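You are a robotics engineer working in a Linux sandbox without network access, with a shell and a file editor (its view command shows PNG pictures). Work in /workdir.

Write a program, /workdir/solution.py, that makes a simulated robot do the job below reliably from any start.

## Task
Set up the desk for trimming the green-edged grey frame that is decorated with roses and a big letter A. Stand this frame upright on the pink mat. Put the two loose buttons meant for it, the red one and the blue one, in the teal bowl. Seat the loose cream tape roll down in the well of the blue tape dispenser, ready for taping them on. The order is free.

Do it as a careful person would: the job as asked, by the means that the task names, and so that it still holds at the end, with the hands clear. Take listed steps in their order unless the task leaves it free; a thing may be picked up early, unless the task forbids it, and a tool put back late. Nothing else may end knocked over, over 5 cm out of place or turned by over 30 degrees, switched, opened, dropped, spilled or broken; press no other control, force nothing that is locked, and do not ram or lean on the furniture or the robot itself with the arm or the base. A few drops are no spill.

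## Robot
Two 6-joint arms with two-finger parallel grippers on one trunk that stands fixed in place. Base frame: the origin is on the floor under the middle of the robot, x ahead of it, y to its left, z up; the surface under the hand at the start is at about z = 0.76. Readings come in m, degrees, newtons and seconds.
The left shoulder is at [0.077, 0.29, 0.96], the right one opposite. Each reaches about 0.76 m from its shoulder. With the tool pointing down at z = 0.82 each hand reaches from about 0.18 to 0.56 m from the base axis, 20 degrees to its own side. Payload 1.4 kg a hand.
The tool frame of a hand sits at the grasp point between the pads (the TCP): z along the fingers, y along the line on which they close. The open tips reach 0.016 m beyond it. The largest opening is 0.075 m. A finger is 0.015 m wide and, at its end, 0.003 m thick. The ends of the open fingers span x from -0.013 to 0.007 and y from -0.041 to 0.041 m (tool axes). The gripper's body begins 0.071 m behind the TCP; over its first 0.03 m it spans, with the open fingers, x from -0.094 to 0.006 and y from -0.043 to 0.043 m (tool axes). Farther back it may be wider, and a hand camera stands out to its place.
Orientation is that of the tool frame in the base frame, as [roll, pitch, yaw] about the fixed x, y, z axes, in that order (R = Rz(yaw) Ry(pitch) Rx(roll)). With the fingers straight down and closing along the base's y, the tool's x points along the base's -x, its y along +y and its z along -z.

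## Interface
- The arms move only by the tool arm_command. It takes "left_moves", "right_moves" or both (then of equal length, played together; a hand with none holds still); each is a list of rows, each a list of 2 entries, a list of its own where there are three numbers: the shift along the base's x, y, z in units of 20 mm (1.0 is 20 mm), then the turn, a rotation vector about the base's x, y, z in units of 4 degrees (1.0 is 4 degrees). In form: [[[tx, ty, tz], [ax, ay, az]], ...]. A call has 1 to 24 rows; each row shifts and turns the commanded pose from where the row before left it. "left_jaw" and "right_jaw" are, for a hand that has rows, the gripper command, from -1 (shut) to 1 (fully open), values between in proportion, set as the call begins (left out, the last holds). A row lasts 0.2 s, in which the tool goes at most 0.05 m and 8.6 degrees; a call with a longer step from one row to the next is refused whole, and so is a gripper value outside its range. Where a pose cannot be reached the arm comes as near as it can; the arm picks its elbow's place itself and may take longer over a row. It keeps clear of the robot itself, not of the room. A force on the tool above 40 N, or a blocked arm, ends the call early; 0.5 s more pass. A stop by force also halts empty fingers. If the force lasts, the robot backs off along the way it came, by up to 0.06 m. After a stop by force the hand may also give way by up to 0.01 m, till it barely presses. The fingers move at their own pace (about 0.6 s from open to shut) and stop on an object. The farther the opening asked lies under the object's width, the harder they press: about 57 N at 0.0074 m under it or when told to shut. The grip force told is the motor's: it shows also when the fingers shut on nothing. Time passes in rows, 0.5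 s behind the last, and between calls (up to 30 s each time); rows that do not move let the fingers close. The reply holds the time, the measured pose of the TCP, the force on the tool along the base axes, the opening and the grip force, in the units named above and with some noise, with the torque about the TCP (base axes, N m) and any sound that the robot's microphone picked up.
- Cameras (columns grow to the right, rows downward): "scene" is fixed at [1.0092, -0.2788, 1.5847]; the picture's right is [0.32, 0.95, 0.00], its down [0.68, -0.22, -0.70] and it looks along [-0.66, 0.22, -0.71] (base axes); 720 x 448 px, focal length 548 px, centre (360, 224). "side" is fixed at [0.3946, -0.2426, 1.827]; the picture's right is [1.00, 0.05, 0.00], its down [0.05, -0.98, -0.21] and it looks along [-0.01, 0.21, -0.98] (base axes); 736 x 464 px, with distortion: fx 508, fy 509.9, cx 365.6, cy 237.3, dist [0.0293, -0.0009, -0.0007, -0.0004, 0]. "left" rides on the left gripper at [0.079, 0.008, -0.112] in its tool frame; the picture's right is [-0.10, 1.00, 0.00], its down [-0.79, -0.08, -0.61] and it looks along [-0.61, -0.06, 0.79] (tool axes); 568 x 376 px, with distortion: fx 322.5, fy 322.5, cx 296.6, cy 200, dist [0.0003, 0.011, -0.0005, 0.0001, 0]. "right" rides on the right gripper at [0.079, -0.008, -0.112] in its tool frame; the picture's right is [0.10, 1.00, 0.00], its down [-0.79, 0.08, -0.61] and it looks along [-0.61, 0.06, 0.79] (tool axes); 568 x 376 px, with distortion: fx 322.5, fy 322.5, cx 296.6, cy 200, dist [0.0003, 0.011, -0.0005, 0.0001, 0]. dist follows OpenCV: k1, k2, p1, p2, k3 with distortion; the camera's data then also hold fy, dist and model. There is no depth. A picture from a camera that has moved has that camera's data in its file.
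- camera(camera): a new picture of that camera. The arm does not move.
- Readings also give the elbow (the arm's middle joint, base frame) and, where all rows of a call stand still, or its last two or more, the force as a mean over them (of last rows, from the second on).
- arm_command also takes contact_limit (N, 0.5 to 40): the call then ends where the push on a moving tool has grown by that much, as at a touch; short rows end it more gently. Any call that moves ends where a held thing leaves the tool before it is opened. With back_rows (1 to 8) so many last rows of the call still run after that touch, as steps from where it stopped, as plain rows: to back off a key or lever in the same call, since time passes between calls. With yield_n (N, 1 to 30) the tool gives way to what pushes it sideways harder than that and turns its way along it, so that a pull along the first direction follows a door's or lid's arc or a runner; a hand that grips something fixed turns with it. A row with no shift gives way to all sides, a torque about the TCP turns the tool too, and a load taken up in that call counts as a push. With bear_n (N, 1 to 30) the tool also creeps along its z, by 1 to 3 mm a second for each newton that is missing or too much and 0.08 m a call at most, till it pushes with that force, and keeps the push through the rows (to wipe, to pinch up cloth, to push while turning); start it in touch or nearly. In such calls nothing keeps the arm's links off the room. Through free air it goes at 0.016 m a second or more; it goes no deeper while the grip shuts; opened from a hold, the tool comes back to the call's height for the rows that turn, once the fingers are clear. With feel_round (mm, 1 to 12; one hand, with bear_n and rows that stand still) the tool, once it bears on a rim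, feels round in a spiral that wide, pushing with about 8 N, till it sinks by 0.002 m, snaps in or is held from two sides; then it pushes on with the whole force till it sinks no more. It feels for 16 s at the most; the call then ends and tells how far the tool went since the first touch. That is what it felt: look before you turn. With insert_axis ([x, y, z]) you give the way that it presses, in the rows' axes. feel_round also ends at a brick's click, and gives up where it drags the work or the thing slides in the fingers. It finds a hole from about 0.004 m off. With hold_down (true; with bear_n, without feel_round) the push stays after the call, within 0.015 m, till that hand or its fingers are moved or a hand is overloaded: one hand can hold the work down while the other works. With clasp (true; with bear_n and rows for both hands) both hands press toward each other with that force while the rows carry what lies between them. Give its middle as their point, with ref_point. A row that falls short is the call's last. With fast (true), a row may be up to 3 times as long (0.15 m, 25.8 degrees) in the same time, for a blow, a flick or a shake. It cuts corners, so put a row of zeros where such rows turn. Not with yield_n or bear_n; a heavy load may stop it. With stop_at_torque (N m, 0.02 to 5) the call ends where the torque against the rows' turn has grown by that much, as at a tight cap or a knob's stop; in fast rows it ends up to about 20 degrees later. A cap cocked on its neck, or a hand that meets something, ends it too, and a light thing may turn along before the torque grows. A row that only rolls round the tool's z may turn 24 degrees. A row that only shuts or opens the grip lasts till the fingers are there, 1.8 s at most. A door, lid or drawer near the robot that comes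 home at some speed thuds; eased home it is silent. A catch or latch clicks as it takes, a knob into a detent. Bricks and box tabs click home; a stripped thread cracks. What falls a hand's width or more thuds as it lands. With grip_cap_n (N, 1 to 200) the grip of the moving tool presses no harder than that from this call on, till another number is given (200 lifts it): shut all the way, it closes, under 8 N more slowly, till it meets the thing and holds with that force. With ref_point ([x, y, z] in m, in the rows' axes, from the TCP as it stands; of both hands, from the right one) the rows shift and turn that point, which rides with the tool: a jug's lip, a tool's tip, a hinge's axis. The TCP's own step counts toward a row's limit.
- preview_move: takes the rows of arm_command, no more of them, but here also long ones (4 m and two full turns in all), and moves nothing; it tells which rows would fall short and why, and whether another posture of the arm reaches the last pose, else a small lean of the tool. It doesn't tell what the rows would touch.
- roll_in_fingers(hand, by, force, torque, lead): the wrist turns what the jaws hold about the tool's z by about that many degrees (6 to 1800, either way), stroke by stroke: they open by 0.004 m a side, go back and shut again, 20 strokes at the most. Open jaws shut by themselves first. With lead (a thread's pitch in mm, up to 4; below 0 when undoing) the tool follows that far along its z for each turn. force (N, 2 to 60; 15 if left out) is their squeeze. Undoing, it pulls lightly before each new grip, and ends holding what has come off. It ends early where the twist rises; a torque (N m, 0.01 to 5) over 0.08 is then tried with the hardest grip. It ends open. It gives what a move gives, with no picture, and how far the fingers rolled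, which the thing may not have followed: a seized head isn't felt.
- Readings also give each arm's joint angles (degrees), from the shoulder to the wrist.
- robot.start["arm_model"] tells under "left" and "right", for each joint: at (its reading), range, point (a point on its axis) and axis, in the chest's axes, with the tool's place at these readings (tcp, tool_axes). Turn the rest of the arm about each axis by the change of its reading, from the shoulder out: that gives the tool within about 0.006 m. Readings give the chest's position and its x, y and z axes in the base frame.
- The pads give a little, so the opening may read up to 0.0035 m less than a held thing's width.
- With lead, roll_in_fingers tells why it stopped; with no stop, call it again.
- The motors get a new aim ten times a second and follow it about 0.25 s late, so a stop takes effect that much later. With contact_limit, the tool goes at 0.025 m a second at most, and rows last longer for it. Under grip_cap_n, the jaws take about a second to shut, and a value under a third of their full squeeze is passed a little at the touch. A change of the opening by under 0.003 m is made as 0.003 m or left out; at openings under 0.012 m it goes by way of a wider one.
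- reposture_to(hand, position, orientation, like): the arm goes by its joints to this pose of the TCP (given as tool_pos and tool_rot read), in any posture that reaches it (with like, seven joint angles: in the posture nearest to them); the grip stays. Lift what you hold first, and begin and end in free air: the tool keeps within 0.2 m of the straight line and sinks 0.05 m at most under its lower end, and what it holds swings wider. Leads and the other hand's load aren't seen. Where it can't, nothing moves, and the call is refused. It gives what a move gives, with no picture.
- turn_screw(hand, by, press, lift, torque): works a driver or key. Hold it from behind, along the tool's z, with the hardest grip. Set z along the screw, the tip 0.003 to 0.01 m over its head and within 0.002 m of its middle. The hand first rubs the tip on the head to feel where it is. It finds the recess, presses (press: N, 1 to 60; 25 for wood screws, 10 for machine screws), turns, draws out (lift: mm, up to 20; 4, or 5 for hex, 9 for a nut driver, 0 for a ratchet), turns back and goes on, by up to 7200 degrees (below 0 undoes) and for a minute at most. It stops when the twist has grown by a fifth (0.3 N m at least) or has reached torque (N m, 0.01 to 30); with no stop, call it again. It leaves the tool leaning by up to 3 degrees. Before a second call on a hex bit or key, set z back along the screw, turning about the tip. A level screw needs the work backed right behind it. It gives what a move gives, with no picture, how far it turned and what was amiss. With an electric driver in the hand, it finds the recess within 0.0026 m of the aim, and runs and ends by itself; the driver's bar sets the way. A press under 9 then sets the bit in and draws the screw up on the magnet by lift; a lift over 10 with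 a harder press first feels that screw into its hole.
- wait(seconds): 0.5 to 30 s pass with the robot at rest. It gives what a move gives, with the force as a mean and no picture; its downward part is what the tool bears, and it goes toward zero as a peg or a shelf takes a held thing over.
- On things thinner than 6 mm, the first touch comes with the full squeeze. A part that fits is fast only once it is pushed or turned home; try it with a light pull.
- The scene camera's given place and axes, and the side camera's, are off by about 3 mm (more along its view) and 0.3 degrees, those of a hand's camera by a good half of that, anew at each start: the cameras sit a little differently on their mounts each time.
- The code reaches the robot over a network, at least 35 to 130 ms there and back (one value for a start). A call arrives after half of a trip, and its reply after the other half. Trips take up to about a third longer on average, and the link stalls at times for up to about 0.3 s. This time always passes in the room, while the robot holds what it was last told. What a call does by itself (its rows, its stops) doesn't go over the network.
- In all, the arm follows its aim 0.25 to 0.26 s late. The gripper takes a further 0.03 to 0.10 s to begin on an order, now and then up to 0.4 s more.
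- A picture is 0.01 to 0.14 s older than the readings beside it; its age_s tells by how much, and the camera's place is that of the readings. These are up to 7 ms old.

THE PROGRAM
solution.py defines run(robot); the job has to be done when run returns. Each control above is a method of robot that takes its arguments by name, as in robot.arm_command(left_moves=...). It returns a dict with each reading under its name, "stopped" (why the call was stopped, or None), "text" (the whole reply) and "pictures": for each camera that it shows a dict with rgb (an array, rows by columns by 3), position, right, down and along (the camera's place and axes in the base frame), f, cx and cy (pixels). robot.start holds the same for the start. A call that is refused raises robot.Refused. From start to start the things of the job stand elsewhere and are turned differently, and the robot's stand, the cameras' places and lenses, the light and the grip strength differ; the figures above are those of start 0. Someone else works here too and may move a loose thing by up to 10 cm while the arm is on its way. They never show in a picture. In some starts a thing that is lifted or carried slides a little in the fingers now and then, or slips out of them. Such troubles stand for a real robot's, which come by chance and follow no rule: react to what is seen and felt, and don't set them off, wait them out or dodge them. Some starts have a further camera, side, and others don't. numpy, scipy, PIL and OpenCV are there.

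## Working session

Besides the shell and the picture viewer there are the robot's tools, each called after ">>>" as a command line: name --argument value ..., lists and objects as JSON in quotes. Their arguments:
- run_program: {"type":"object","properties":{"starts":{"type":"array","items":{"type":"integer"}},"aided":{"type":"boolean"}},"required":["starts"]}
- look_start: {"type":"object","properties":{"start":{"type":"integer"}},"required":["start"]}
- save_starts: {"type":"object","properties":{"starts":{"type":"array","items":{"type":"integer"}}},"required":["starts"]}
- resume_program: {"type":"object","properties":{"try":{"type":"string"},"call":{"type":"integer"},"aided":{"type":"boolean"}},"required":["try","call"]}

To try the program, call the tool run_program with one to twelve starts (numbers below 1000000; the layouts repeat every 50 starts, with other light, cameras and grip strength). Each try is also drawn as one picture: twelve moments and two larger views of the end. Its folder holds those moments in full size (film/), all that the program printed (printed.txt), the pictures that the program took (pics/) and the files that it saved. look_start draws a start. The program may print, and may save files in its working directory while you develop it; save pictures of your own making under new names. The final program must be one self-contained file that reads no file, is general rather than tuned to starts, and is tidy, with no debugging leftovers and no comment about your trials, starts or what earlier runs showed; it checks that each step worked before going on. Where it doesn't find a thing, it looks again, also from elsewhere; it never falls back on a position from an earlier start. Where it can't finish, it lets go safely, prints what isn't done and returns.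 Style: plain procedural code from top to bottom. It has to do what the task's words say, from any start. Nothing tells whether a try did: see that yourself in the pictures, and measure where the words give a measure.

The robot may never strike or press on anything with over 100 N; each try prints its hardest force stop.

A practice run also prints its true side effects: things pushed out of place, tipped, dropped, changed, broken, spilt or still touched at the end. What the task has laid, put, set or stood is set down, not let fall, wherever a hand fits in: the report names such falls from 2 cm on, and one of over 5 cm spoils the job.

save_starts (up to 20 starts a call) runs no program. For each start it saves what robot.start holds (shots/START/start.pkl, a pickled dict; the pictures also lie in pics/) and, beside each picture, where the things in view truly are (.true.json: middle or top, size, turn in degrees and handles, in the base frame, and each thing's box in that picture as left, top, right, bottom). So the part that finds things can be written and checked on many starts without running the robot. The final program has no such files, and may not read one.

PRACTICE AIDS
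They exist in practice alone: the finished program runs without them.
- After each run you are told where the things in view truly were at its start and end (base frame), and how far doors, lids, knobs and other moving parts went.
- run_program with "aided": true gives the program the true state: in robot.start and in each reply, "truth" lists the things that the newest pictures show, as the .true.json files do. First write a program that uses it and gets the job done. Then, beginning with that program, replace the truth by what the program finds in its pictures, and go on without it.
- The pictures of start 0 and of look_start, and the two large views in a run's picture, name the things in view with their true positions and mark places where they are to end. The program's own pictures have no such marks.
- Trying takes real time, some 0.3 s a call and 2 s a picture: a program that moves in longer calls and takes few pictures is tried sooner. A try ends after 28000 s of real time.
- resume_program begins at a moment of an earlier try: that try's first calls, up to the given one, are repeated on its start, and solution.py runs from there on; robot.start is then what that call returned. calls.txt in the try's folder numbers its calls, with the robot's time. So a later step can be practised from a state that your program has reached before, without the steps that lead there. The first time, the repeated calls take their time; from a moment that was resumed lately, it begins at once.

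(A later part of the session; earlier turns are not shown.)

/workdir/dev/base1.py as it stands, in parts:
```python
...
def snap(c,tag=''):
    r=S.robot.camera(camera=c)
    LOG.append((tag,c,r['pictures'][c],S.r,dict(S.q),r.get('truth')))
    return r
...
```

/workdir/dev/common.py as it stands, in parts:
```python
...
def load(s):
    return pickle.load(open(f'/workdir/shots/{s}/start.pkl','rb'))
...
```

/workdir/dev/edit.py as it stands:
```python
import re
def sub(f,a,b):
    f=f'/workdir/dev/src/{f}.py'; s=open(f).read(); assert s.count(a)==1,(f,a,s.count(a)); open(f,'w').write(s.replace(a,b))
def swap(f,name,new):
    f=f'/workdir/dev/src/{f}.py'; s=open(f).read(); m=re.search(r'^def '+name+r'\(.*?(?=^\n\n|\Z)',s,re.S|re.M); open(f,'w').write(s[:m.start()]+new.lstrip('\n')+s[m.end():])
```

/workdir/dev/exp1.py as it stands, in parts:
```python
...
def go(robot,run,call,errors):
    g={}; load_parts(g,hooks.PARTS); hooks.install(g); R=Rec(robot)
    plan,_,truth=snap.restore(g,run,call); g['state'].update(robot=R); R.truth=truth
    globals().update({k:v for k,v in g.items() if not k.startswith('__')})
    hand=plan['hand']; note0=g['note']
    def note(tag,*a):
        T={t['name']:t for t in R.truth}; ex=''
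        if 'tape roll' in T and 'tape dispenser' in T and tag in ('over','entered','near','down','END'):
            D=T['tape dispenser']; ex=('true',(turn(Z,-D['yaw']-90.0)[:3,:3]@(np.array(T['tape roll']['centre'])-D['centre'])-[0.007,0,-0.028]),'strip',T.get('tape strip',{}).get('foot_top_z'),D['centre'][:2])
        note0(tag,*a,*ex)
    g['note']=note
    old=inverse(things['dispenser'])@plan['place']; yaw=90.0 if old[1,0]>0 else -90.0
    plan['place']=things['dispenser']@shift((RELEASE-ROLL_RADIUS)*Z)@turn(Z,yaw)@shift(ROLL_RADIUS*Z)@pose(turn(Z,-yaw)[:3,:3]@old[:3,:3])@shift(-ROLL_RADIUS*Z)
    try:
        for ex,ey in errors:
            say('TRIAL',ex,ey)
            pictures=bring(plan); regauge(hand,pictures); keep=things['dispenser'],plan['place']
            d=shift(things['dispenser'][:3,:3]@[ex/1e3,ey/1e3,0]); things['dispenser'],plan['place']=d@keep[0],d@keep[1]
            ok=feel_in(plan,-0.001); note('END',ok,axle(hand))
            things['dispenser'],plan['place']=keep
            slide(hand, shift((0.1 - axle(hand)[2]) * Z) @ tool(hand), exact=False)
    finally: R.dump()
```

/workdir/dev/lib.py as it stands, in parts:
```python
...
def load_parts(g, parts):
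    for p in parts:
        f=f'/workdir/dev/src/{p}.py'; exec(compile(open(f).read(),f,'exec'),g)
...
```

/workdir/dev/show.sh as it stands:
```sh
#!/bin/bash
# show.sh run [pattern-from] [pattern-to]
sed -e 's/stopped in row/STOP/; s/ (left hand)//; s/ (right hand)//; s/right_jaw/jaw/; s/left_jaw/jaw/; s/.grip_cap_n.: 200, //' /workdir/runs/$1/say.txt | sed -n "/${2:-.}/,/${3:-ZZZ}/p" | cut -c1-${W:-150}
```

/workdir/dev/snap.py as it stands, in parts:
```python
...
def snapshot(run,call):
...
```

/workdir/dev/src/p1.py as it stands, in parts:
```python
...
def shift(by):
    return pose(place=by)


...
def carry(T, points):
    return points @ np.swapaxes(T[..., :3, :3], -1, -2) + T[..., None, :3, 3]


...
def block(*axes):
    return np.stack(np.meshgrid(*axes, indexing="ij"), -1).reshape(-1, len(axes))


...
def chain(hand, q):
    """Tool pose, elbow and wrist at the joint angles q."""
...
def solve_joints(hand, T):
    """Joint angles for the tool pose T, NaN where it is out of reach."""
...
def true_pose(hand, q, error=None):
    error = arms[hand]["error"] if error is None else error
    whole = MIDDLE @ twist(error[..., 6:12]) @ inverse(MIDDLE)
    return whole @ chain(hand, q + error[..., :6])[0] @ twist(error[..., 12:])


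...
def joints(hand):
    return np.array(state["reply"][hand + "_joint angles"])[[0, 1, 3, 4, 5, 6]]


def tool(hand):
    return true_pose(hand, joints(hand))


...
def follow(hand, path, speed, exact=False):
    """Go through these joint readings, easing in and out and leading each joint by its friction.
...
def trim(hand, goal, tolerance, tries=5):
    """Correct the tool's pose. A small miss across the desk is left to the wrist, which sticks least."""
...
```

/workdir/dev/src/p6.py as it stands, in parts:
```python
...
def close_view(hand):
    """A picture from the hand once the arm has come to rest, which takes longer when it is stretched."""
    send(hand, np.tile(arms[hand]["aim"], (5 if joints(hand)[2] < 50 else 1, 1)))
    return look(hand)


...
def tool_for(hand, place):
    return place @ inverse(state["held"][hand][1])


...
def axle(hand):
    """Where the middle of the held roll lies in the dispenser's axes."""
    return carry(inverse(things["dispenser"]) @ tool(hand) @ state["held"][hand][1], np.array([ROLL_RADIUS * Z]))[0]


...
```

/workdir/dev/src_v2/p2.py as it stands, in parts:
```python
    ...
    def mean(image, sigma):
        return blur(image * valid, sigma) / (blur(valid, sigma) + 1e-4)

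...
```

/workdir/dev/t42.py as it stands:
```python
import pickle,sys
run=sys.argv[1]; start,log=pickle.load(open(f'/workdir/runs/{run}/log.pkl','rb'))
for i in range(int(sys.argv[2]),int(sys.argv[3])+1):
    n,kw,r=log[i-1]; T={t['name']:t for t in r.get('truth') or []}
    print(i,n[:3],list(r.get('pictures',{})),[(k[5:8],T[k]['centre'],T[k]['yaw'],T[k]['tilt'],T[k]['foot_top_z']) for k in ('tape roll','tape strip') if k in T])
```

```bash
cd /workdir/dev; ./show.sh 012_start3 | grep -v '^  '; python3 t42.py 012_start3 1 124 | awk 'NR>85' | cut -c1-170
```

```text
TRIAL 0 0
refit dispenser [503.1  -9.2 788. ] yaw -0 err [3.1 0.8 0. ] -0.4 [1.32 0.51] False
regauge roll [506.8  -8.5 852.9] yaw 90 err [ 2.8  1.5 -0.1] -0.8 [1.33 1.34] [  0.3  -0.   -0.1 -37.1  -0.  -11.1]
over [-1.3  1.5 94.2] true [-1.  0. 94.] strip [0.816, 0.816] [0.5, -0.01]
entered [ 3.6 -1.9 81.7] true [ 3. -5. 83.] strip [0.816, 0.816] [0.5, -0.01]
END False [ 3.6 -1.9 81.7] true [ 3. -5. 83.] strip [0.816, 0.816] [0.5, -0.01]
TRIAL 0 2
refit dispenser [503.   -9.3 788. ] yaw -1 err [3.  0.7 0. ] -1.1 [1.34 0.54] False
regauge roll [509.2 -10.1 857.5] yaw 90 err [ 3.2  0.9 -0.5] -0.4 [1.17 1.2 ] [-0.1 -0.1 -0.5 10.5  0.  -7.7]
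over [-1.9  1.  86. ] true [-1.  2. 87.] strip [0.816, 0.816] [0.5, -0.01]
entered [-0.3  0.1 73. ] true [ 0.  2. 73.] strip [0.816, 0.816] [0.5, -0.01]
near [-0.3  0.5 73.4] 5.1 51.0 true [ 0.  2. 73.] strip [0.816, 0.816] [0.5, -0.01]
down [-0.3 -1.2 53.1] true [ 1.  0. 54.] strip [0.812, 0.816] [0.5, -0.01]
down [-1.2 -1.8 48.4] true [ 0. -1. 48.] strip [0.782, 0.818] [0.5, -0.01]
down [-1.2 -1.8 48.4] true [ 0. -1. 48.] strip [0.782, 0.818] [0.5, -0.01]
END True [-1.2 -1.8 48.4] true [ 0. -1. 48.] strip [0.782, 0.818] [0.5, -0.01]
TRIAL 0 -2
refit dispenser [503.2  -9.  788. ] yaw -1 err [3.2 1.  0. ] -1.1 [0.94 1.06] False
regauge roll [507.6 -10.  855.5] yaw 89 err [ 2.6  2.  -0.5] 0.4 [1.25 1.23] [ -0.   -0.    0.  -12.1  -0.   -9.5]
over [ 1.7 -0.3 96.3] true [ 1. -4. 95.] strip [0.782, 0.818] [0.5, -0.01]
entered [ 3.9 -7.8 80.8] true [  5. -11.  81.] strip [0.782, 0.818] [0.5, -0.01]
END False [ 3.9 -7.8 80.8] true [  5. -11.  81.] strip [0.782, 0.818] [0.5, -0.01]
TRIAL 2 0
refit dispenser [503.8  -8.5 788. ] yaw -1 err [3.8 1.5 0. ] -1.3 [0.92 1.02] False
regauge roll [508.4  -7.8 852.6] yaw 89 err [ 3.4  2.2 -0.4] 0.8 [1.28 1.27] [ -0.   -0.   -0.  -10.9  -0.    2.8]
over [-0.5  1.1 95.2] true [ 3.  0. 94.] strip [0.782, 0.818] [0.5, -0.01]
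entered [ 9.6 -6.4 79.1] true [14. -6. 80.] strip [0.782, 0.818] [0.5, -0.01]
END False [ 9.6 -6.4 79.1] true [14. -6. 80.] strip [0.782, 0.818] [0.5, -0.01]
TRIAL -2 0
refit dispenser [502.8  -9.6 788. ] yaw -1 err [2.8 0.4 0. ] -0.7 [0.97 0.51] False
regauge roll [510.1  -6.1 852.6] yaw 89 err [ 2.1  0.9 -0.4] 1.4 [1.32 1.31] [-0.  -0.   0.1 -7.9 -0.  -6.5]
over [-1.8  0.3 91.8] true [-3. -1. 92.] strip [0.782, 0.818] [0.5, -0.01]
entered [ 0.7 -2.8 78.7] true [-2. -5. 80.] strip [0.782, 0.818] [0.5, -0.01]
END False [ 0.7 -2.8 78.7] true [-2. -5. 80.] strip [0.782, 0.818] [0.5, -0.01]
TRIAL 0 4
refit dispenser [503.4  -8.6 788. ] yaw -1 err [3.4 1.4 0. ] -1.2 [1.02 1.08] False
regauge roll [510.4 -10.4 856.8] yaw 89 err [ 3.4  1.6 -0.2] 0.6 [1.23 1.2 ] [-0.2 -0.1  0.3 11.1  0.   8.7]
over [-1.1 -0.2 86.9] true [-1.  3. 88.] strip [0.782, 0.818] [0.5, -0.01]
entered [ 0.3 -2.4 73.3] true [ 2.  2. 74.] strip [0.782, 0.818] [0.5, -0.01]
near [-1.3 -1.  71. ] 5.3 51.0 true [ 0.  3. 71.] strip [0.782, 0.818] [0.5, -0.01]
down [ 0.2 -0.3 57.2] true [ 1.  2. 58.] strip [0.782, 0.818] [0.5, -0.01]
down [ 0.6 -1.3 58. ] true [ 1.  2. 58.] strip [0.782, 0.818] [0.5, -0.01]
down [ 1.9 -1.4 57.8] true [ 2.  1. 59.] strip [0.782, 0.818] [0.5, -0.01]
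END False [ 2.2 -1.5 58.3] true [ 2.  1. 58.] strip [0.782, 0.818] [0.5, -0.01]
TRIAL 3 -3
refit dispenser [503.8  -9.4 788. ] yaw -1 err [3.8 0.6 0. ] -1.3 [0.99 0.52] False
regauge roll [510.2  -7.2 853.5] yaw 89 err [2.2 1.8 0.5] 1.2 [1.24 1.23] [  0.5  -0.   -0.5 -20.8  -0.    2.2]
over [-0.9 -0.7 90.8] true [ 4. -6. 91.] strip [0.782, 0.818] [0.5, -0.01]
entered [ 9.4 -2.3 78.6] true [14. -8. 80.] strip [0.782, 0.818] [0.5, -0.01]
END False [ 9.4 -2.3 78.6] true [14. -8. 80.] strip [0.782, 0.818] [0.5, -0.01]
TRIAL -3 3
refit dispenser [503.  -9. 788.] yaw -1 err [3. 1. 0.] -1.0 [0.94 0.49] False
regauge roll [511.7  -9.4 852.8] yaw 89 err [ 2.7  1.6 -0.2] 0.9 [1.29 1.26] [ -0.2   0.1   0.1  16.6   0.  -13.7]
over [-1.4 -0.9 90.3] true [-4.  1. 91.] strip [0.782, 0.818] [0.5, -0.01]
entered [-2.6  0.2 73.2] true [-4.  2. 74.] strip [0.782, 0.818] [0.5, -0.01]
near [-1.4 -0.5 72.9] 5.0 51.0 true [-3.  2. 73.] strip [0.782, 0.818] [0.5, -0.01]
down [ 0.4  1.5 57.2] true [-3.  2. 57.] strip [0.782, 0.818] [0.5, -0.01]
down [ 2.5 -0.3 50.3] true [ 0.  1. 50.] strip [0.782, 0.818] [0.5, -0.01]
down [ 2.5 -0.3 50.3] true [ 0.  1. 50.] strip [0.782, 0.818] [0.5, -0.01]
END True [ 2.5 -0.3 50.3] true [ 0.  1. 50.] strip [0.782, 0.818] [0.5, -0.01]
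TRIAL -4 0
refit dispenser [496.1  -8.9 788. ] yaw -1 err [-3.9  1.1  0. ] -0.6 [1.   1.14] False
regauge roll [512.4 -11.4 859.8] yaw 87 err [ 3.4  0.6 -0.2] -0.6 [1.26 1.23] [-0.2  0.1  0.4 30.9  0.  14.8]
over [-0.2  0.1 89.3] true [-11.   0.  88.] strip [0.782, 0.818] [0.5, -0.01]
entered [-1.9  0.4 75.5] true [-13.   0.  75.] strip [0.782, 0.818] [0.5, -0.01]
near [ 0.4 -0.4 71.6] 5.2 51.0 true [-10.  -1.  72.] strip [0.782, 0.818] [0.5, -0.01]
down [-1.1 -0.  54.5] true [-12.  -1.  55.] strip [0.782, 0.818] [0.5, -0.01]
down [-0.2 -1.1 55.1] true [-11.  -3.  55.] strip [0.782, 0.818] [0.5, -0.01]
down [ 1.3 -1.1 55.6] true [-11.  -3.  55.] strip [0.782, 0.818] [0.5, -0.01]
END False [ 1.7 -1.3 55.3] true [-10.  -3.  55.] strip [0.782, 0.818] [0.5, -0.01]
TRIAL 0 0
refit dispenser [478.1  -8.2 788. ] yaw -0 err [-21.9   1.8   0. ] -0.3 [1.01 1.07] False
refit dispenser [483.8  -8.4 788. ] yaw -2 err [-16.2   1.6   0. ] -2.3 [0.84 0.98] False
86 arm [] [('rol', [0.509, -0.011, 0.853], -92.0, 10, [0.823, 0.883]), ('str', [0.462, -0.01, 0.8], -89.0, 95, [0.782, 0.818])]
87 cam ['left'] [('rol', [0.509, -0.011, 0.853], -92.0, 10, [0.823, 0.883]), ('str', [0.462, -0.01, 0.8], -89.0, 95, [0.782, 0.818])]
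88 cam ['scene'] [('rol', [0.509, -0.011, 0.853], -92.0, 10, [0.823, 0.883]), ('str', [0.462, -0.01, 0.8], -89.0, 95, [0.782, 0.818])]
89 cam ['side'] [('rol', [0.509, -0.011, 0.853], -92.0, 10, [0.823, 0.883]), ('str', [0.462, -0.01, 0.8], -89.0, 95, [0.782, 0.818])]
90 arm [] [('rol', [0.503, -0.009, 0.851], -92.0, 10, [0.821, 0.881]), ('str', [0.462, -0.01, 0.8], -89.0, 95, [0.782, 0.818])]
91 arm [] [('rol', [0.503, -0.008, 0.834], -92.0, 11, [0.804, 0.864]), ('str', [0.462, -0.01, 0.8], -89.0, 95, [0.782, 0.818])]
92 arm [] [('rol', [0.503, -0.008, 0.834], -92.0, 11, [0.804, 0.864]), ('str', [0.462, -0.01, 0.8], -89.0, 95, [0.782, 0.818])]
93 cam ['left'] [('rol', [0.503, -0.008, 0.834], -92.0, 11, [0.804, 0.864]), ('str', [0.462, -0.01, 0.8], -89.0, 95, [0.782, 0.818])]
94 arm [] [('rol', [0.504, -0.008, 0.833], -92.0, 11, [0.803, 0.864]), ('str', [0.462, -0.01, 0.8], -89.0, 95, [0.782, 0.818])]
95 arm [] [('rol', [0.504, -0.008, 0.817], -92.0, 11, [0.787, 0.848]), ('str', [0.462, -0.01, 0.8], -89.0, 95, [0.782, 0.818])]
96 arm [] [('rol', [0.507, -0.009, 0.81], -91.0, 11, [0.78, 0.84]), ('str', [0.462, -0.01, 0.8], -89.0, 95, [0.782, 0.818])]
97 arm [] [('rol', [0.506, -0.008, 0.856], -91.0, 10, [0.826, 0.886]), ('str', [0.462, -0.01, 0.8], -89.0, 95, [0.782, 0.818])]
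98 arm [] [('rol', [0.509, -0.012, 0.86], -92.0, 11, [0.83, 0.89]), ('str', [0.462, -0.01, 0.8], -89.0, 95, [0.782, 0.818])]
99 arm [] [('rol', [0.509, -0.012, 0.86], -92.0, 11, [0.83, 0.89]), ('str', [0.462, -0.01, 0.8], -89.0, 95, [0.782, 0.818])]
100 cam ['left'] [('rol', [0.509, -0.012, 0.86], -92.0, 11, [0.83, 0.89]), ('str', [0.462, -0.01, 0.8], -89.0, 95, [0.782, 0.818])]
101 cam ['scene'] [('rol', [0.509, -0.012, 0.86], -92.0, 11, [0.83, 0.89]), ('str', [0.462, -0.01, 0.8], -89.0, 95, [0.782, 0.818])]
102 cam ['side'] [('rol', [0.509, -0.012, 0.86], -92.0, 11, [0.83, 0.89]), ('str', [0.462, -0.01, 0.8], -89.0, 95, [0.782, 0.818])]
103 arm [] [('rol', [0.493, -0.009, 0.844], -90.0, 9, [0.815, 0.874]), ('str', [0.462, -0.01, 0.8], -89.0, 95, [0.782, 0.818])]
104 arm [] [('rol', [0.496, -0.01, 0.848], -90.0, 10, [0.819, 0.878]), ('str', [0.462, -0.01, 0.8], -89.0, 95, [0.782, 0.818])]
105 arm [] [('rol', [0.494, -0.01, 0.835], -90.0, 10, [0.806, 0.865]), ('str', [0.462, -0.01, 0.8], -89.0, 95, [0.782, 0.818])]
106 arm [] [('rol', [0.494, -0.01, 0.835], -90.0, 10, [0.806, 0.865]), ('str', [0.462, -0.01, 0.8], -89.0, 95, [0.782, 0.818])]
107 cam ['left'] [('rol', [0.494, -0.01, 0.835], -90.0, 10, [0.806, 0.865]), ('str', [0.462, -0.01, 0.8], -89.0, 95, [0.782, 0.818])]
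108 arm [] [('rol', [0.494, -0.009, 0.831], -90.0, 10, [0.802, 0.861]), ('str', [0.462, -0.01, 0.8], -89.0, 95, [0.782, 0.818])]
109 arm [] [('rol', [0.497, -0.011, 0.832], -90.0, 11, [0.802, 0.862]), ('str', [0.462, -0.01, 0.8], -89.0, 95, [0.782, 0.818])]
110 arm [] [('rol', [0.495, -0.011, 0.815], -90.0, 10, [0.785, 0.845]), ('str', [0.462, -0.01, 0.8], -89.0, 95, [0.782, 0.818])]
111 arm [] [('rol', [0.496, -0.013, 0.815], -90.0, 10, [0.785, 0.845]), ('str', [0.462, -0.01, 0.8], -89.0, 95, [0.782, 0.818])]
112 arm [] [('rol', [0.496, -0.013, 0.815], -90.0, 10, [0.785, 0.845]), ('str', [0.462, -0.01, 0.8], -89.0, 95, [0.782, 0.818])]
113 arm [] [('rol', [0.497, -0.013, 0.815], -91.0, 9, [0.786, 0.845]), ('str', [0.462, -0.01, 0.8], -89.0, 95, [0.782, 0.818])]
114 arm [] [('rol', [0.497, -0.013, 0.858], -91.0, 9, [0.829, 0.888]), ('str', [0.462, -0.01, 0.8], -89.0, 95, [0.782, 0.818])]
115 arm [] [('rol', [0.499, -0.013, 0.855], -90.0, 10, [0.826, 0.885]), ('str', [0.462, -0.01, 0.8], -89.0, 95, [0.782, 0.818])]
116 arm [] [('rol', [0.499, -0.013, 0.855], -90.0, 10, [0.826, 0.885]), ('str', [0.462, -0.01, 0.8], -89.0, 95, [0.782, 0.818])]
117 cam ['left'] [('rol', [0.499, -0.013, 0.855], -90.0, 10, [0.826, 0.885]), ('str', [0.462, -0.01, 0.8], -89.0, 95, [0.782, 0.818])]
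118 cam ['scene'] [('rol', [0.499, -0.013, 0.855], -90.0, 10, [0.826, 0.885]), ('str', [0.462, -0.01, 0.8], -89.0, 95, [0.782, 0.818])]
119 cam ['side'] [('rol', [0.499, -0.013, 0.855], -90.0, 10, [0.826, 0.885]), ('str', [0.462, -0.01, 0.8], -89.0, 95, [0.782, 0.818])]
120 arm [] [('rol', [0.481, -0.01, 0.855], -89.0, 0, [0.829, 0.881]), ('str', [0.462, -0.01, 0.8], -89.0, 95, [0.782, 0.818])]
121 arm [] [('rol', [0.481, -0.01, 0.855], -89.0, 0, [0.829, 0.881]), ('str', [0.462, -0.01, 0.8], -89.0, 95, [0.782, 0.818])]
122 cam ['left'] [('rol', [0.481, -0.01, 0.855], -89.0, 0, [0.829, 0.881]), ('str', [0.462, -0.01, 0.8], -89.0, 95, [0.782, 0.818])]
123 cam ['scene'] [('rol', [0.481, -0.01, 0.855], -89.0, 0, [0.829, 0.881]), ('str', [0.462, -0.01, 0.8], -89.0, 95, [0.782, 0.818])]
124 cam ['side'] [('rol', [0.481, -0.01, 0.855], -89.0, 0, [0.829, 0.881]), ('str', [0.462, -0.01, 0.8], -89.0, 95, [0.782, 0.818])]
```

```bash
cd /workdir/dev; cat > t47.py <<'E'
from lib import *
g=globals(); load_parts(g,['p1'])
run=sys.argv[1]; a,b=int(sys.argv[2]),int(sys.argv[3])
start,log=pickle.load(open(f'/workdir/runs/{run}/log.pkl','rb'))
J=lambda r,h: np.array(r[h+'_joint angles'])[[0,1,3,4,5,6]]
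aim={h:chain(h,J(start,h))[0] for h in SIDE}; prev={h:J(start,h) for h in SIDE}
if len(sys.argv)>4:
    import snap; A=snap.snapshot(sys.argv[4],int(sys.argv[5]))[1]; aim={h:chain(h,A[h]['aim'])[0] for h in SIDE}
paim={h:solve_joints(h,aim[h]) for h in SIDE}
np.set_printoptions(precision=2,formatter={'float':lambda x:f'{x:5.1f}'})
for i,(n,kw,r) in enumerate(log,1):
    if n!='arm_command': continue
    h='left' if 'left_moves' in kw else 'right'
    for s,t in kw[h+'_moves']:
        T=aim[h].copy(); T[:3,3]+=np.array(s)*0.02; T[:3,:3]=Rotation.from_rotvec(np.radians(np.array(t)*4)).as_matrix()@T[:3,:3]; aim[h]=T
    q=J(r,h); qa=solve_joints(h,aim[h]); N={t['name']:t for t in r.get('truth') or []}
    if a<=i<=b: print(i,len(kw[h+'_moves']),'da',(qa-paim[h]),'dq',(q-prev[h]),'a-q',(qa-q),'p',np.array(r[h+'_tool_pos'])*1e3,'tr-p',(np.array(N['tape roll']['centre'])-r[h+'_tool_pos'])*1e3 if 'tape roll' in N else '',r[h+'_contact_force'][2],'STOP' if r['stopped'] else '')
    if r['stopped']:
        aim[h]=chain(h,q)[0]; qa=q
    prev[h]=q; paim[h]=qa
print(q)
E
python3 t47.py 012_start3 1 75 011_start3 41
```

```text
1 4 da [  0.3  -1.9   0.3   1.2  -1.2  -0.9] dq [  0.4  -0.8   0.3   1.2  -0.7  -0.6] a-q [  0.2  -1.0   0.1   0.0   0.1  -0.2] p [490.3 -17.8 887.1] tr-p [ 13.7   7.8 -34.1] 0.1 
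2 1 da [  0.0   0.0   0.0   0.0   0.0   0.0] dq [  0.0   0.0   0.0   0.0   0.0   0.0] a-q [  0.2  -1.0   0.1   0.0   0.1  -0.2] p [490.3 -17.8 887.0] tr-p [ 13.7   7.8 -34.0] 0.1 
6 4 da [  0.0   0.0  -0.0  -1.0   1.0  -0.0] dq [  0.0  -0.1   0.2  -0.5   0.5  -0.1] a-q [  0.2  -0.9  -0.1  -0.4   0.6  -0.1] p [492.3 -17.4 887.7] tr-p [ 13.7   7.4 -33.7] -1.4 
7 7 da [ -0.8  -0.6   6.4  -7.3  -2.4  -0.6] dq [ -0.4  -0.8   5.3  -6.9  -1.4  -0.3] a-q [ -0.2  -0.7   1.1  -0.8  -0.4  -0.3] p [496.3 -20.6 873.7] tr-p [ 12.7   4.6 -32.7] 1.8 
8 17 da [  0.0   0.0  -0.0   0.0   0.0  -0.0] dq [ -0.3  -0.4   0.3  -0.2  -0.6   0.0] a-q [  0.1  -0.3   0.8  -0.6   0.2  -0.3] p [496.8 -20.2 875.6] tr-p [ 13.2   5.2 -32.6] 1.1 
9 6 da [ -0.3  -1.2  -4.1   4.6  -0.6   0.0] dq [ -0.1  -0.5  -2.8   3.9  -0.1   0.0] a-q [ -0.1  -1.0  -0.5   0.1  -0.3  -0.3] p [495.4 -17.9 890.7] tr-p [ 12.6   4.9 -33.7] -2.5 
10 4 da [  0.6   1.3  -0.5   1.2   1.0  -0.3] dq [  0.3   0.1  -0.3   0.8   0.3  -0.4] a-q [  0.2   0.3  -0.7   0.5   0.4  -0.3] p [493.0 -17.8 890.6] tr-p [ 13.0   6.8 -32.6] 0.1 
11 1 da [  0.0   0.0   0.0   0.0   0.0   0.0] dq [  0.0   0.0   0.0   0.0   0.0   0.0] a-q [  0.2   0.3  -0.7   0.5   0.4  -0.3] p [492.9 -17.8 890.5] tr-p [ 13.1   6.8 -32.5] 0.0 
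15 5 da [ -0.0   1.0   1.9  -2.0   0.4  -0.9] dq [  0.1   0.8   0.7  -1.0   0.2  -0.8] a-q [  0.1   0.4   0.5  -0.5   0.6  -0.4] p [492.9 -17.0 880.2] tr-p [ 13.1   7.0 -32.2] 1.6 
16 4 da [ -0.0   0.0  -0.0   0.3   0.4  -0.0] dq [ -0.1   0.1   0.1   0.2   0.2  -0.1] a-q [  0.2   0.3   0.4  -0.3   0.7  -0.3] p [492.4 -15.1 879.5] tr-p [ 13.6   7.1 -32.5] 0.9 
17 5 da [  0.0   0.1   3.2  -4.3  -0.1   0.2] dq [  0.1   0.1   3.1  -4.0   0.3   0.1] a-q [  0.1   0.4   0.5  -0.6   0.3  -0.2] p [493.0 -16.2 865.5] tr-p [ 14.0   8.2 -32.5] 1.4 
18 1 da [  0.0   0.0   0.0   0.0   0.0   0.0] dq [  0.0   0.0   0.0   0.0   0.0   0.0] a-q [  0.1   0.4   0.5  -0.6   0.3  -0.2] p [493.0 -16.2 865.5] tr-p [ 14.0   8.2 -32.5] 1.2 
20 6 da [  0.0   1.4   2.6  -3.9  -0.8   0.2] dq [  0.1   1.2   2.6  -4.0  -0.2   0.1] a-q [  0.0   0.6   0.5  -0.5  -0.3  -0.0] p [493.8 -18.2 845.8] tr-p [ 14.2   8.2 -31.8] 1.6 
21 17 da [  0.0  -0.0   0.0  -0.0   0.0   0.0] dq [  0.1   0.4   0.3  -0.5   0.0   0.3] a-q [ -0.1   0.2   0.2   0.0  -0.3  -0.3] p [493.0 -19.0 841.1] tr-p [ 14.0   8.0 -33.1] 0.8 
22 10 da [ -0.2  -3.5  -7.9  10.2  -0.1  -0.0] dq [ -0.2  -2.5  -6.8   9.6   0.0  -0.3] a-q [ -0.0  -0.8  -0.9   0.6  -0.4  -0.1] p [492.3 -16.0 889.1] tr-p [ 12.7   6.0 -33.1] -2.9 
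23 4 da [  0.1   2.3  -0.5   0.1   0.0  -0.3] dq [  0.0   0.6  -0.9   0.6  -0.6  -0.2] a-q [  0.1   0.8  -0.5   0.1   0.2  -0.1] p [491.9 -17.9 888.1] tr-p [ 13.1   5.9 -32.1] 0.5 
24 1 da [  0.0   0.0   0.0   0.0   0.0   0.0] dq [  0.0   0.0   0.0   0.0   0.0   0.0] a-q [  0.1   0.8  -0.5   0.1   0.2  -0.1] p [491.9 -17.9 888.1] tr-p [ 13.1   5.9 -32.1] 0.5 
28 4 da [  0.0  -0.3   2.3  -3.1  -0.1  -0.5] dq [  0.2   0.3   1.0  -2.1   0.1  -0.4] a-q [ -0.0   0.3   0.7  -0.9   0.1  -0.2] p [493.6 -20.6 881.9] tr-p [ 13.4   7.6 -32.9] 1.2 
29 4 da [  0.0  -0.0   0.0   0.8   1.1   0.0] dq [ -0.2   0.2   0.2   0.3   0.4  -0.1] a-q [  0.2   0.1   0.5  -0.4   0.7  -0.1] p [493.2 -17.1 879.3] tr-p [ 12.8   6.1 -32.3] -0.8 
30 4 da [  0.0   0.0   0.0  -0.9  -1.1  -0.0] dq [  0.1   0.0   0.2  -0.8   0.0  -0.1] a-q [  0.1   0.1   0.3  -0.5  -0.4  -0.0] p [494.1 -19.0 879.0] tr-p [ 13.9   7.0 -33.0] -0.6 
31 4 da [ -0.0   0.0  -0.0   0.6  -0.2  -0.0] dq [  0.0   0.0   0.6   0.2  -0.4   0.1] a-q [  0.1   0.1  -0.3  -0.1  -0.2  -0.1] p [491.4 -17.7 875.4] tr-p [ 12.6   6.7 -33.4] -1.0 
32 6 da [ -0.4  -2.0  -1.1   0.0  -0.2  -0.0] dq [ -0.2  -1.0  -0.8   0.1   0.0   0.0] a-q [ -0.1  -0.9  -0.5  -0.2  -0.4  -0.1] p [495.6 -19.1 888.4] tr-p [ 12.4   5.1 -33.4] -1.3 
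33 9 da [  0.5   2.8   3.8  -4.1  -0.1   0.1] dq [  0.3   0.7   2.5  -3.4  -0.5   0.1] a-q [  0.1   1.2   0.8  -0.8  -0.0  -0.1] p [494.4 -23.9 873.0] tr-p [ 14.6   6.9 -32.0] 3.5 
34 17 da [ -0.0   0.0  -0.0   0.0   0.0  -0.0] dq [  0.2   0.5  -0.8  -0.4   0.5   0.0] a-q [ -0.1   0.7   1.6  -0.4  -0.5  -0.1] p [498.0 -26.6 873.4] tr-p [ 14.0   5.6 -32.4] 4.9 
35 8 da [  0.1  -2.2  -5.1   4.6   0.2  -0.2] dq [ -0.1  -0.2  -3.8   4.4  -0.6  -0.2] a-q [  0.1  -1.3   0.3  -0.2   0.2  -0.1] p [497.0 -27.2 890.8] tr-p [ 13.0   5.2 -33.8] -2.8 
36 4 da [ -0.9  -0.4   1.6   1.1   0.4  -0.3] dq [ -0.6  -0.5   1.5   1.0   0.4  -0.3] a-q [ -0.2  -1.2   0.4  -0.1   0.3  -0.2] p [493.5 -14.9 885.5] tr-p [ 11.5   4.9 -33.5] -1.4 
37 1 da [  0.0   0.0   0.0   0.0   0.0   0.0] dq [  0.0   0.0   0.0   0.0   0.0   0.0] a-q [ -0.2  -1.2   0.4  -0.1   0.3  -0.2] p [493.6 -14.8 885.7] tr-p [ 11.4   4.8 -33.7] -1.1 
41 4 da [ -0.0   0.0   0.0  -1.2   0.5  -0.0] dq [ -0.1  -0.2   0.4  -0.6   0.1  -0.1] a-q [ -0.1  -1.0   0.0  -0.8   0.7  -0.1] p [495.2 -14.7 886.5] tr-p [ 11.8   4.7 -33.5] -2.4 
42 4 da [  0.0  -0.0   0.0  -0.4   0.2   0.0] dq [  0.1  -0.1   0.1  -1.0   0.7   0.1] a-q [ -0.2  -0.9  -0.1  -0.2   0.2  -0.2] p [498.3 -16.0 888.1] tr-p [ 12.7   5.0 -33.1] -2.4 
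43 4 da [  0.0  -0.0   0.0   0.9  -0.3   0.0] dq [ -0.1  -0.1   0.0   0.4  -0.2  -0.1] a-q [ -0.1  -0.8  -0.1   0.3   0.1  -0.1] p [496.8 -14.7 887.6] tr-p [ 13.2   4.7 -33.6] 0.2 
44 9 da [ -0.3   2.4   4.0  -5.6  -1.8  -0.1] dq [ -0.1   0.8   2.4  -4.8  -1.1   0.1] a-q [ -0.3   0.7   1.5  -0.4  -0.7  -0.3] p [501.6 -21.0 872.9] tr-p [ 13.4   5.0 -31.9] 3.5 
45 17 da [ -0.0  -0.0   0.0  -0.0  -0.0  -0.0] dq [ -0.4   0.7  -0.8  -0.5  -0.4  -0.1] a-q [  0.1   0.0   2.3   0.1  -0.3  -0.2] p [506.9 -22.0 872.0] tr-p [ 14.1   6.0 -32.0] 3.8 
46 8 da [ -0.4  -1.6  -6.0   4.4  -0.1  -0.2] dq [ -0.2  -0.6  -3.4   4.4  -0.2  -0.2] a-q [ -0.0  -1.0  -0.3   0.1  -0.2  -0.1] p [506.6 -19.7 891.0] tr-p [ 13.4   4.7 -33.0] -2.7 
47 4 da [  0.6  -1.3   2.9   1.0   0.8   0.2] dq [  0.4  -1.4   3.0   0.5   0.4   0.0] a-q [  0.2  -0.8  -0.4   0.6   0.3   0.0] p [494.4 -13.8 885.9] tr-p [ 13.6   6.8 -32.9] -0.6 
48 1 da [  0.0   0.0   0.0   0.0   0.0   0.0] dq [  0.0   0.0   0.0   0.0   0.0   0.0] a-q [  0.2  -0.8  -0.4   0.6   0.3   0.0] p [494.4 -13.8 885.9] tr-p [ 13.6   6.8 -32.9] -1.3 
52 5 da [  0.5  -0.7   2.1  -2.6  -0.2   0.9] dq [  0.6  -0.4   0.9  -1.4   0.0   0.6] a-q [  0.1  -1.2   0.8  -0.6   0.1   0.3] p [492.9 -19.6 886.3] tr-p [ 14.1   6.6 -33.3] 1.3 
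53 4 da [ -0.0   0.0  -0.0   1.2   0.3  -0.0] dq [  0.0  -0.2   0.4   0.5   0.2   0.3] a-q [  0.1  -1.0   0.4   0.1   0.2   0.0] p [490.5 -17.4 885.2] tr-p [ 13.5   6.4 -33.2] -0.9 
54 8 da [ -0.2   2.3   3.4  -5.2  -0.9  -0.9] dq [ -0.1   0.3   2.8  -3.8  -0.4  -0.6] a-q [  0.0   1.0   1.0  -1.3  -0.3  -0.3] p [491.8 -18.9 872.0] tr-p [ 13.2   5.9 -32.0] 5.6 
55 17 da [ -0.0   0.0  -0.0  -0.0  -0.0  -0.0] dq [  0.1   0.1  -0.2  -0.3  -0.1  -0.2] a-q [ -0.1   0.9   1.2  -1.0  -0.2  -0.1] p [492.3 -20.7 872.3] tr-p [ 12.7   5.7 -32.3] 6.4 
56 8 da [ -0.1  -2.6  -4.9   5.6  -0.1  -0.3] dq [ -0.1  -0.2  -4.0   4.7  -0.1  -0.1] a-q [ -0.0  -1.5   0.3  -0.2  -0.3  -0.2] p [492.7 -19.7 890.1] tr-p [ 12.3   4.7 -33.1] -2.1 
57 4 da [ -0.4   0.8  -0.7   0.7   0.9   0.9] dq [ -0.3   0.0   0.0   0.0   0.2   0.4] a-q [ -0.1  -0.6  -0.4   0.5   0.4   0.2] p [494.7 -16.8 889.9] tr-p [ 12.3   4.8 -32.9] 0.0 
58 1 da [  0.0   0.0   0.0   0.0   0.0   0.0] dq [ -0.1   0.0   0.0   0.0   0.0   0.0] a-q [ -0.0  -0.6  -0.4   0.5   0.4   0.2] p [494.9 -16.6 890.1] tr-p [ 12.1   4.6 -33.1] 0.7 
62 5 da [ -0.3  -0.6   2.9  -2.2   0.3  -0.9] dq [ -0.3  -0.2   2.5  -1.5   0.0  -0.5] a-q [  0.0  -1.0   0.0  -0.2   0.7  -0.1] p [493.0 -11.0 880.1] tr-p [ 12.0   4.0 -33.1] -0.1 
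63 4 da [  0.0  -0.0   0.0  -0.3   0.0   0.0] dq [  0.0   0.0   0.0   0.0   0.0   0.0] a-q [  0.0  -1.0   0.0  -0.5   0.7  -0.1] p [493.1 -10.9 880.1] tr-p [ 11.9   3.9 -33.1] -0.7 
64 4 da [  0.0  -0.0   0.0  -0.3   0.0   0.0] dq [  0.0   0.0   0.0  -0.4   0.0   0.0] a-q [  0.0  -1.0   0.0  -0.4   0.7  -0.1] p [494.2 -11.6 880.7] tr-p [ 11.8   4.6 -32.7] -1.5 
65 7 da [  0.3   2.2   2.4  -3.1   0.3   0.9] dq [  0.3   0.9   1.7  -2.9   0.6   0.6] a-q [  0.1   0.3   0.8  -0.6   0.4   0.2] p [495.3 -13.9 866.8] tr-p [ 13.7   5.9 -32.8] 1.6 
66 1 da [  0.0   0.0   0.0   0.0   0.0   0.0] dq [  0.0   0.0   0.1   0.0   0.0   0.0] a-q [  0.1   0.3   0.7  -0.6   0.4   0.2] p [495.3 -13.8 866.8] tr-p [ 13.7   5.8 -32.8] 0.5 
68 4 da [  0.0   0.0   0.0   1.0   0.1   0.0] dq [  0.1   0.2   0.1   0.2   0.1   0.3] a-q [ -0.0   0.1   0.6   0.2   0.4  -0.1] p [492.7 -13.9 863.5] tr-p [ 14.3   6.9 -32.5] 0.4 
69 6 da [ -0.4   0.9   3.2  -5.0  -1.1  -1.1] dq [ -0.2   0.4   2.7  -3.8  -0.4  -1.0] a-q [ -0.3   0.6   1.0  -1.0  -0.3  -0.2] p [495.1 -13.3 850.0] tr-p [ 12.9   5.3 -32.0] 3.6 
70 17 da [  0.0  -0.0   0.0   0.0  -0.0   0.0] dq [  0.0  -0.3   0.5  -0.7  -0.2  -0.3] a-q [ -0.3   0.9   0.5  -0.3  -0.1   0.1] p [495.5 -13.7 850.2] tr-p [ 12.5   5.7 -32.2] 3.3 
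71 17 da [ -0.3   0.8  -1.4   0.5  -0.1  -0.3] dq [ -0.1   0.9  -1.8   1.5  -0.1  -0.1] a-q [ -0.4   0.8   0.9  -1.3  -0.1  -0.1] p [496.3 -13.9 850.2] tr-p [ 12.7   4.9 -31.2] 4.1 
72 17 da [ -0.3   0.8  -1.4   0.6  -0.1  -0.3] dq [ -0.1   0.7  -1.6   1.5  -0.3  -0.3] a-q [ -0.6   0.9   1.1  -2.2   0.0  -0.1] p [497.0 -13.9 850.2] tr-p [ 12.0   4.9 -32.2] 5.2 
73 10 da [  0.3  -3.5  -7.7  10.6  -0.4  -0.3] dq [ -0.2  -1.5  -6.2   8.4  -0.3  -0.1] a-q [ -0.1  -1.2  -0.4   0.0  -0.1  -0.3] p [495.9 -11.5 889.0] tr-p [ 12.1   5.5 -33.0] -2.0 
74 4 da [  0.9  -0.5   2.3  -2.1   1.4   2.0] dq [  0.5  -0.3   1.2  -1.4   0.7   1.3] a-q [  0.3  -1.3   0.7  -0.7   0.6   0.5] p [494.6 -15.7 886.7] tr-p [ 13.4   6.7 -33.7] 0.8 
75 1 da [  0.0   0.0   0.0   0.0   0.0   0.0] dq [  0.0   0.0   0.0   0.0   0.0   0.0] a-q [  0.3  -1.3   0.7  -0.7   0.6   0.5] p [494.6 -15.7 886.7] tr-p [ 13.4   6.7 -33.7] 0.1 
[ 38.9  53.1  48.1  61.8 103.8  36.9]
```

```bash
cd /workdir/dev; cat > t48.py <<'E'
from lib import *
g=globals(); load_parts(g,['p1'])
J=lambda r,h: np.array(r[h+'_joint angles'])[[0,1,3,4,5,6]]
def moves(run):
    start,log=pickle.load(open(f'/workdir/runs/{run}/log.pkl','rb'))
    aim={h:chain(h,J(start,h))[0] for h in SIDE}; prev={h:J(start,h) for h in SIDE}; out={h:[] for h in SIDE}; ok={h:True for h in SIDE}
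    for i,(n,kw,r) in enumerate(log,1):
        if n!='arm_command': continue
        h='left' if 'left_moves' in kw else 'right'; A=[solve_joints(h,aim[h])]
        for s,t in kw[h+'_moves']:
            T=aim[h].copy(); T[:3,3]+=np.array(s)*0.02; T[:3,:3]=Rotation.from_rotvec(np.radians(np.array(t)*4)).as_matrix()@T[:3,:3]; aim[h]=T; A.append(solve_joints(h,T))
        q=J(r,h); A=np.array(A)
        if r['stopped'] or np.isnan(A).any() or np.abs(A[-1]-q).max()>7: aim[h]=chain(h,q)[0]
        else:
            last=A[-1]-A[max(0,len(A)-5)]; mono=np.abs(A[-1]-A[0])>0
            good=(np.abs(q-prev[h])>0.35)&(np.abs(last)>0.3)&((np.sign(last)==np.sign(q-prev[h]))|(np.abs(last)>3))&(len(A)<25)
            out[h].append(dict(i=i,q=q,e=A[-1]-q,s=np.sign(last)*good,F=r[h+'_contact_force'][2],size=np.abs(q-prev[h]).max(),gap=r[h+'_finger_gap'],grip=r[h+'_grasp_force'],z=r[h+'_tool_pos'][2],last=last))
        prev[h]=q
    return out
if __name__=='__main__':
  for run in sys.argv[1:]:
    for h,M in moves(run).items():
        M=[m for m in M if m['F']<3 and m['size']<15 and m['z']>0.8 and m['z']<1.0]
        if len(M)<10: continue
        E=np.array([m['e'] for m in M]); S=np.array([m['s'] for m in M])
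        print(run,h[0],len(M),' | '.join(f"{E[S[:,j]<0,j].mean():5.2f}±{E[S[:,j]<0,j].std():.2f} {E[S[:,j]>0,j].mean():5.2f}±{E[S[:,j]>0,j].std():.2f}" for j in range(6)))
E
python3 t48.py 011_start0 011_start1 011_start3 009_start2 009_start4 008_start2 008_start4 007_start0 007_start1 007_start2 2>/dev/null
```

```text
011_start0 l 39 -0.03±0.01  0.33±0.03 | -1.22±1.05  0.52±0.14 | -1.10±0.45  0.22±0.66 | -0.79±0.53 -0.68±0.90 | -0.00±0.20  0.66±0.00 |  0.15±0.02  0.19±0.08
011_start0 r 18 -0.31±0.00  0.14±0.07 | -0.74±0.16  0.42±0.10 | -0.49±0.24  0.55±0.18 | -0.44±0.18  0.33±0.19 |   nan±nan   nan±nan | -0.31±0.00  0.26±0.04
011_start1 l 40   nan±nan  0.20±0.08 | -0.29±0.68  0.67±0.18 | -0.83±0.58 -0.06±0.54 | -0.19±0.50  0.69±0.52 | -0.35±0.20  0.47±0.13 | -0.11±0.02  0.24±0.10
011_start1 r 70 -0.19±0.08  0.14±0.17 | -0.72±0.43  0.68±0.19 | -0.87±0.55  0.09±0.30 | -0.60±0.72  0.21±0.50 | -0.42±0.42  0.39±0.17 | -0.20±0.17  0.33±0.11
011_start3 l 51 -0.25±0.09  0.13±0.11 | -1.28±0.40  0.39±0.35 | -0.40±0.24  0.54±0.49 | -0.85±0.96  0.44±0.46 | -0.44±0.00  0.53±0.35 | -0.39±0.24  0.17±0.02
011_start3 r 21 -0.35±0.00  0.17±0.16 | -0.82±0.39  0.93±0.29 | -0.62±0.67  0.17±0.49 | -0.21±0.47  0.25±0.16 | -0.58±0.00  0.22±0.04 | -0.32±0.17  0.33±0.34
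009_start2 l 105 -0.21±0.13  0.09±0.36 | -0.44±0.68  1.55±0.83 | -2.48±1.89  0.04±1.05 | -0.17±1.17  1.01±1.34 | -0.45±0.57  0.13±0.66 | -0.51±0.29  0.23±0.32
009_start4 l 38 -0.23±0.00  0.29±0.21 | -1.03±0.25  0.39±0.69 | -0.28±0.40  0.95±1.14 | -1.07±1.35  0.05±0.33 | -0.17±0.00 -0.16±0.43 |   nan±nan  0.78±0.19
009_start4 r 63 -0.10±0.18  0.35±0.21 | -0.99±0.41  0.70±0.41 | -0.56±0.76  0.48±0.41 | -0.34±0.43  0.42±0.58 | -0.41±0.23  0.34±0.06 | -0.28±0.16  0.46±0.41
```

```bash
cd /workdir/dev; python3 - <<'E'
from edit import *
swap('p1','rub','''
def steer(hand, place, point=np.zeros(3), gain=0.8):
    """Take a point that rides with the tool to the height of a place, and most of the way toward it across the desk.

    The arm only goes straight down or up. The rest is left to the wrist, which sticks least.
    """
    q, T = joints(hand), tool(hand)
    ways = np.vstack([(solve_joints(hand, shift(-0.004 * Z) @ chain(hand, q)[0]) - q), np.eye(6)[3:5]])
    here = carry(T, point[None])[0]
    slope = carry(true_pose(hand, q + ways), point[None])[:, 0] - here
    amounts = np.linalg.solve(slope @ slope.T + 0.0006**2 * np.diag([0, 1, 1]), slope @ ((place - here) * [gain, gain, 1]))
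    amounts[0] *= place[2] < here[2] - 0.001
    return follow(hand, [q + amounts @ ways], 0.04, exact=True)
''')
swap('p6','feel_in','''
def feel_in(plan, along, across):
    """Lower the roll into the well and its axle into the slots, aiming a little off by along and across.

    The fingers' ends stay over the walls. Where the roll brushes the tape that lies out to the cutter, it only goes down.
    """
    hand = plan["hand"]
    middle = carry(state["held"][hand][1], np.array([ROLL_RADIUS * Z]))[0]

    def lower_to(height, gain=0.8):
        steer(hand, carry(things["dispenser"], np.array([[along, across, height]]))[0], middle, gain)
        note("step", axle(hand))

    def centre(tolerance):
        for _ in range(4):
            close_view(hand)
            if np.hypot(*axle(hand)[:2] - [along, across]) < tolerance:
                break
            lower_to(axle(hand)[2])

    trim(hand, tool_for(hand, shift((0.1 - RELEASE) * Z) @ plan["place"]), 0.003)
    for height in (0.094, 0.087):
        lower_to(height)
    centre(0.0012)
    note("over", axle(hand))
    for height in (0.079, 0.072):
        lower_to(height)
    if axle(hand)[2] > 0.077:
        return False
    lower_to(0.068)
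    centre(0.0009)
    tips = carry(tool(hand), block([-0.005, 0.007], [0.0], [0.016]))[:, 2].min() - DESK - axle(hand)[2]
    depth = np.clip(WALL_TOP + 0.005 - tips, RELEASE, WALL_TOP - 0.004)
    note("near", axle(hand), tips, depth)
    lower_to(0.061, 0.5)
    lower_to(depth, 0.0)
    note("down", axle(hand))
    return axle(hand)[2] < WALL_TOP - 0.0015
''')
s=open('exp1.py').read()
s=s.replace("ok=feel_in(plan,-0.001)","ok=feel_in(plan,-0.0008,0.0)").replace("('over',","('step','over',")
open('exp1.py','w').write(s)
E
cat > ../solution.py <<'E'
import sys; sys.path.insert(0,'/workdir/dev')
import exp1
def run(robot): exp1.go(robot,'011_start3',41,[(0,0)]*10)
E
```

```text
(no output)
```

>>> resume_program --try "011_start3" --call 41 --aided true

```text
start 3: the program ran to its end; ended at 331 s after 236 calls; force stops 0; side effects: tape roll is still touched; picture: runs/013_start3/film.png
truly, at the start (base frame, m): decorated letter frame middle [0.412, 0.291, 0.829], turned 154.0 degrees; pink craft mat middle [0.708, 0.05, 0.761], turned -103.0 degrees; button middle [0.542, 0.126, 0.762], turned -169.0 degrees; bead bowl middle [0.413, -0.233, 0.783], turned 122.0 degrees; button middle [0.34, 0.041, 0.762], turned -178.0 degrees; tape roll middle [0.444, 0.123, 0.785], turned 152.0 degrees; tape dispenser well top [0.507, -0.01, 0.77], turned -90.0 degrees; frame strut middle [0.394, 0.247, 0.8], turned to 59.5 degrees (shut 0.0, open 60.0); tape strip middle [0.465, -0.01, 0.816], turned -90.0 degrees; tape dispenser middle [0.5, -0.01, 0.788], turned -90.0 degrees; chipboard scrap middle [0.59, -0.151, 0.761], turned -65.0 degrees; ink pad middle [0.64, 0.38, 0.768], turned -90.0 degrees; middle desk drawer middle [0.481, 0.05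, 0.653], slid to 0.0 (shut 0.0, open 0.32); rubber stamp middle [0.6, 0.49, 0.774], turned -90.0 degrees
truly, at the end (base frame, m): decorated letter frame middle [0.412, 0.291, 0.829], turned 154.0 degrees; pink craft mat middle [0.708, 0.05, 0.761], turned -103.0 degrees; button middle [0.542, 0.126, 0.762], turned -169.0 degrees; bead bowl middle [0.413, -0.233, 0.783], turned 122.0 degrees; button middle [0.34, 0.041, 0.762], turned -178.0 degrees; tape roll middle [0.506, -0.009, 0.857], turned -93.0 degrees; tape dispenser well top [0.508, -0.01, 0.77], turned -90.0 degrees; tape strip middle [0.465, -0.01, 0.816], turned -90.0 degrees; tape dispenser middle [0.5, -0.01, 0.788], turned -90.0 degrees; chipboard scrap middle [0.59, -0.151, 0.761], turned -65.0 degrees; sequin pot lid middle [0.743, 0.001, 0.778], turned -90.0 degrees; frame strut middle [0.394, 0.247, 0.8], turned to 59.5 degrees (shut 0.0, open 60.0); self-adhesive rose middle [0.69, -0.185, 0.766], turned -53.0 degrees; waxed backing card middle [0.68, -0.208, 0.76], turned -98.0 degrees; steel ruler middle [0.772, -0.003, 0.763], turned -103.0 degrees; self-adhesive rose middle [0.67, -0.23, 0.766], turned -16.0 degrees
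truly, parts that move: frame strut turns from 0 (shut) to 60 (open) degrees: 59.5 at the start, 59.5 to 59.5 on the way, 59.5 at the end; middle desk drawer slides from 0 (shut) to 320 (open) mm: 0 at the start, 0 to 0 on the way, 0 at the end
```

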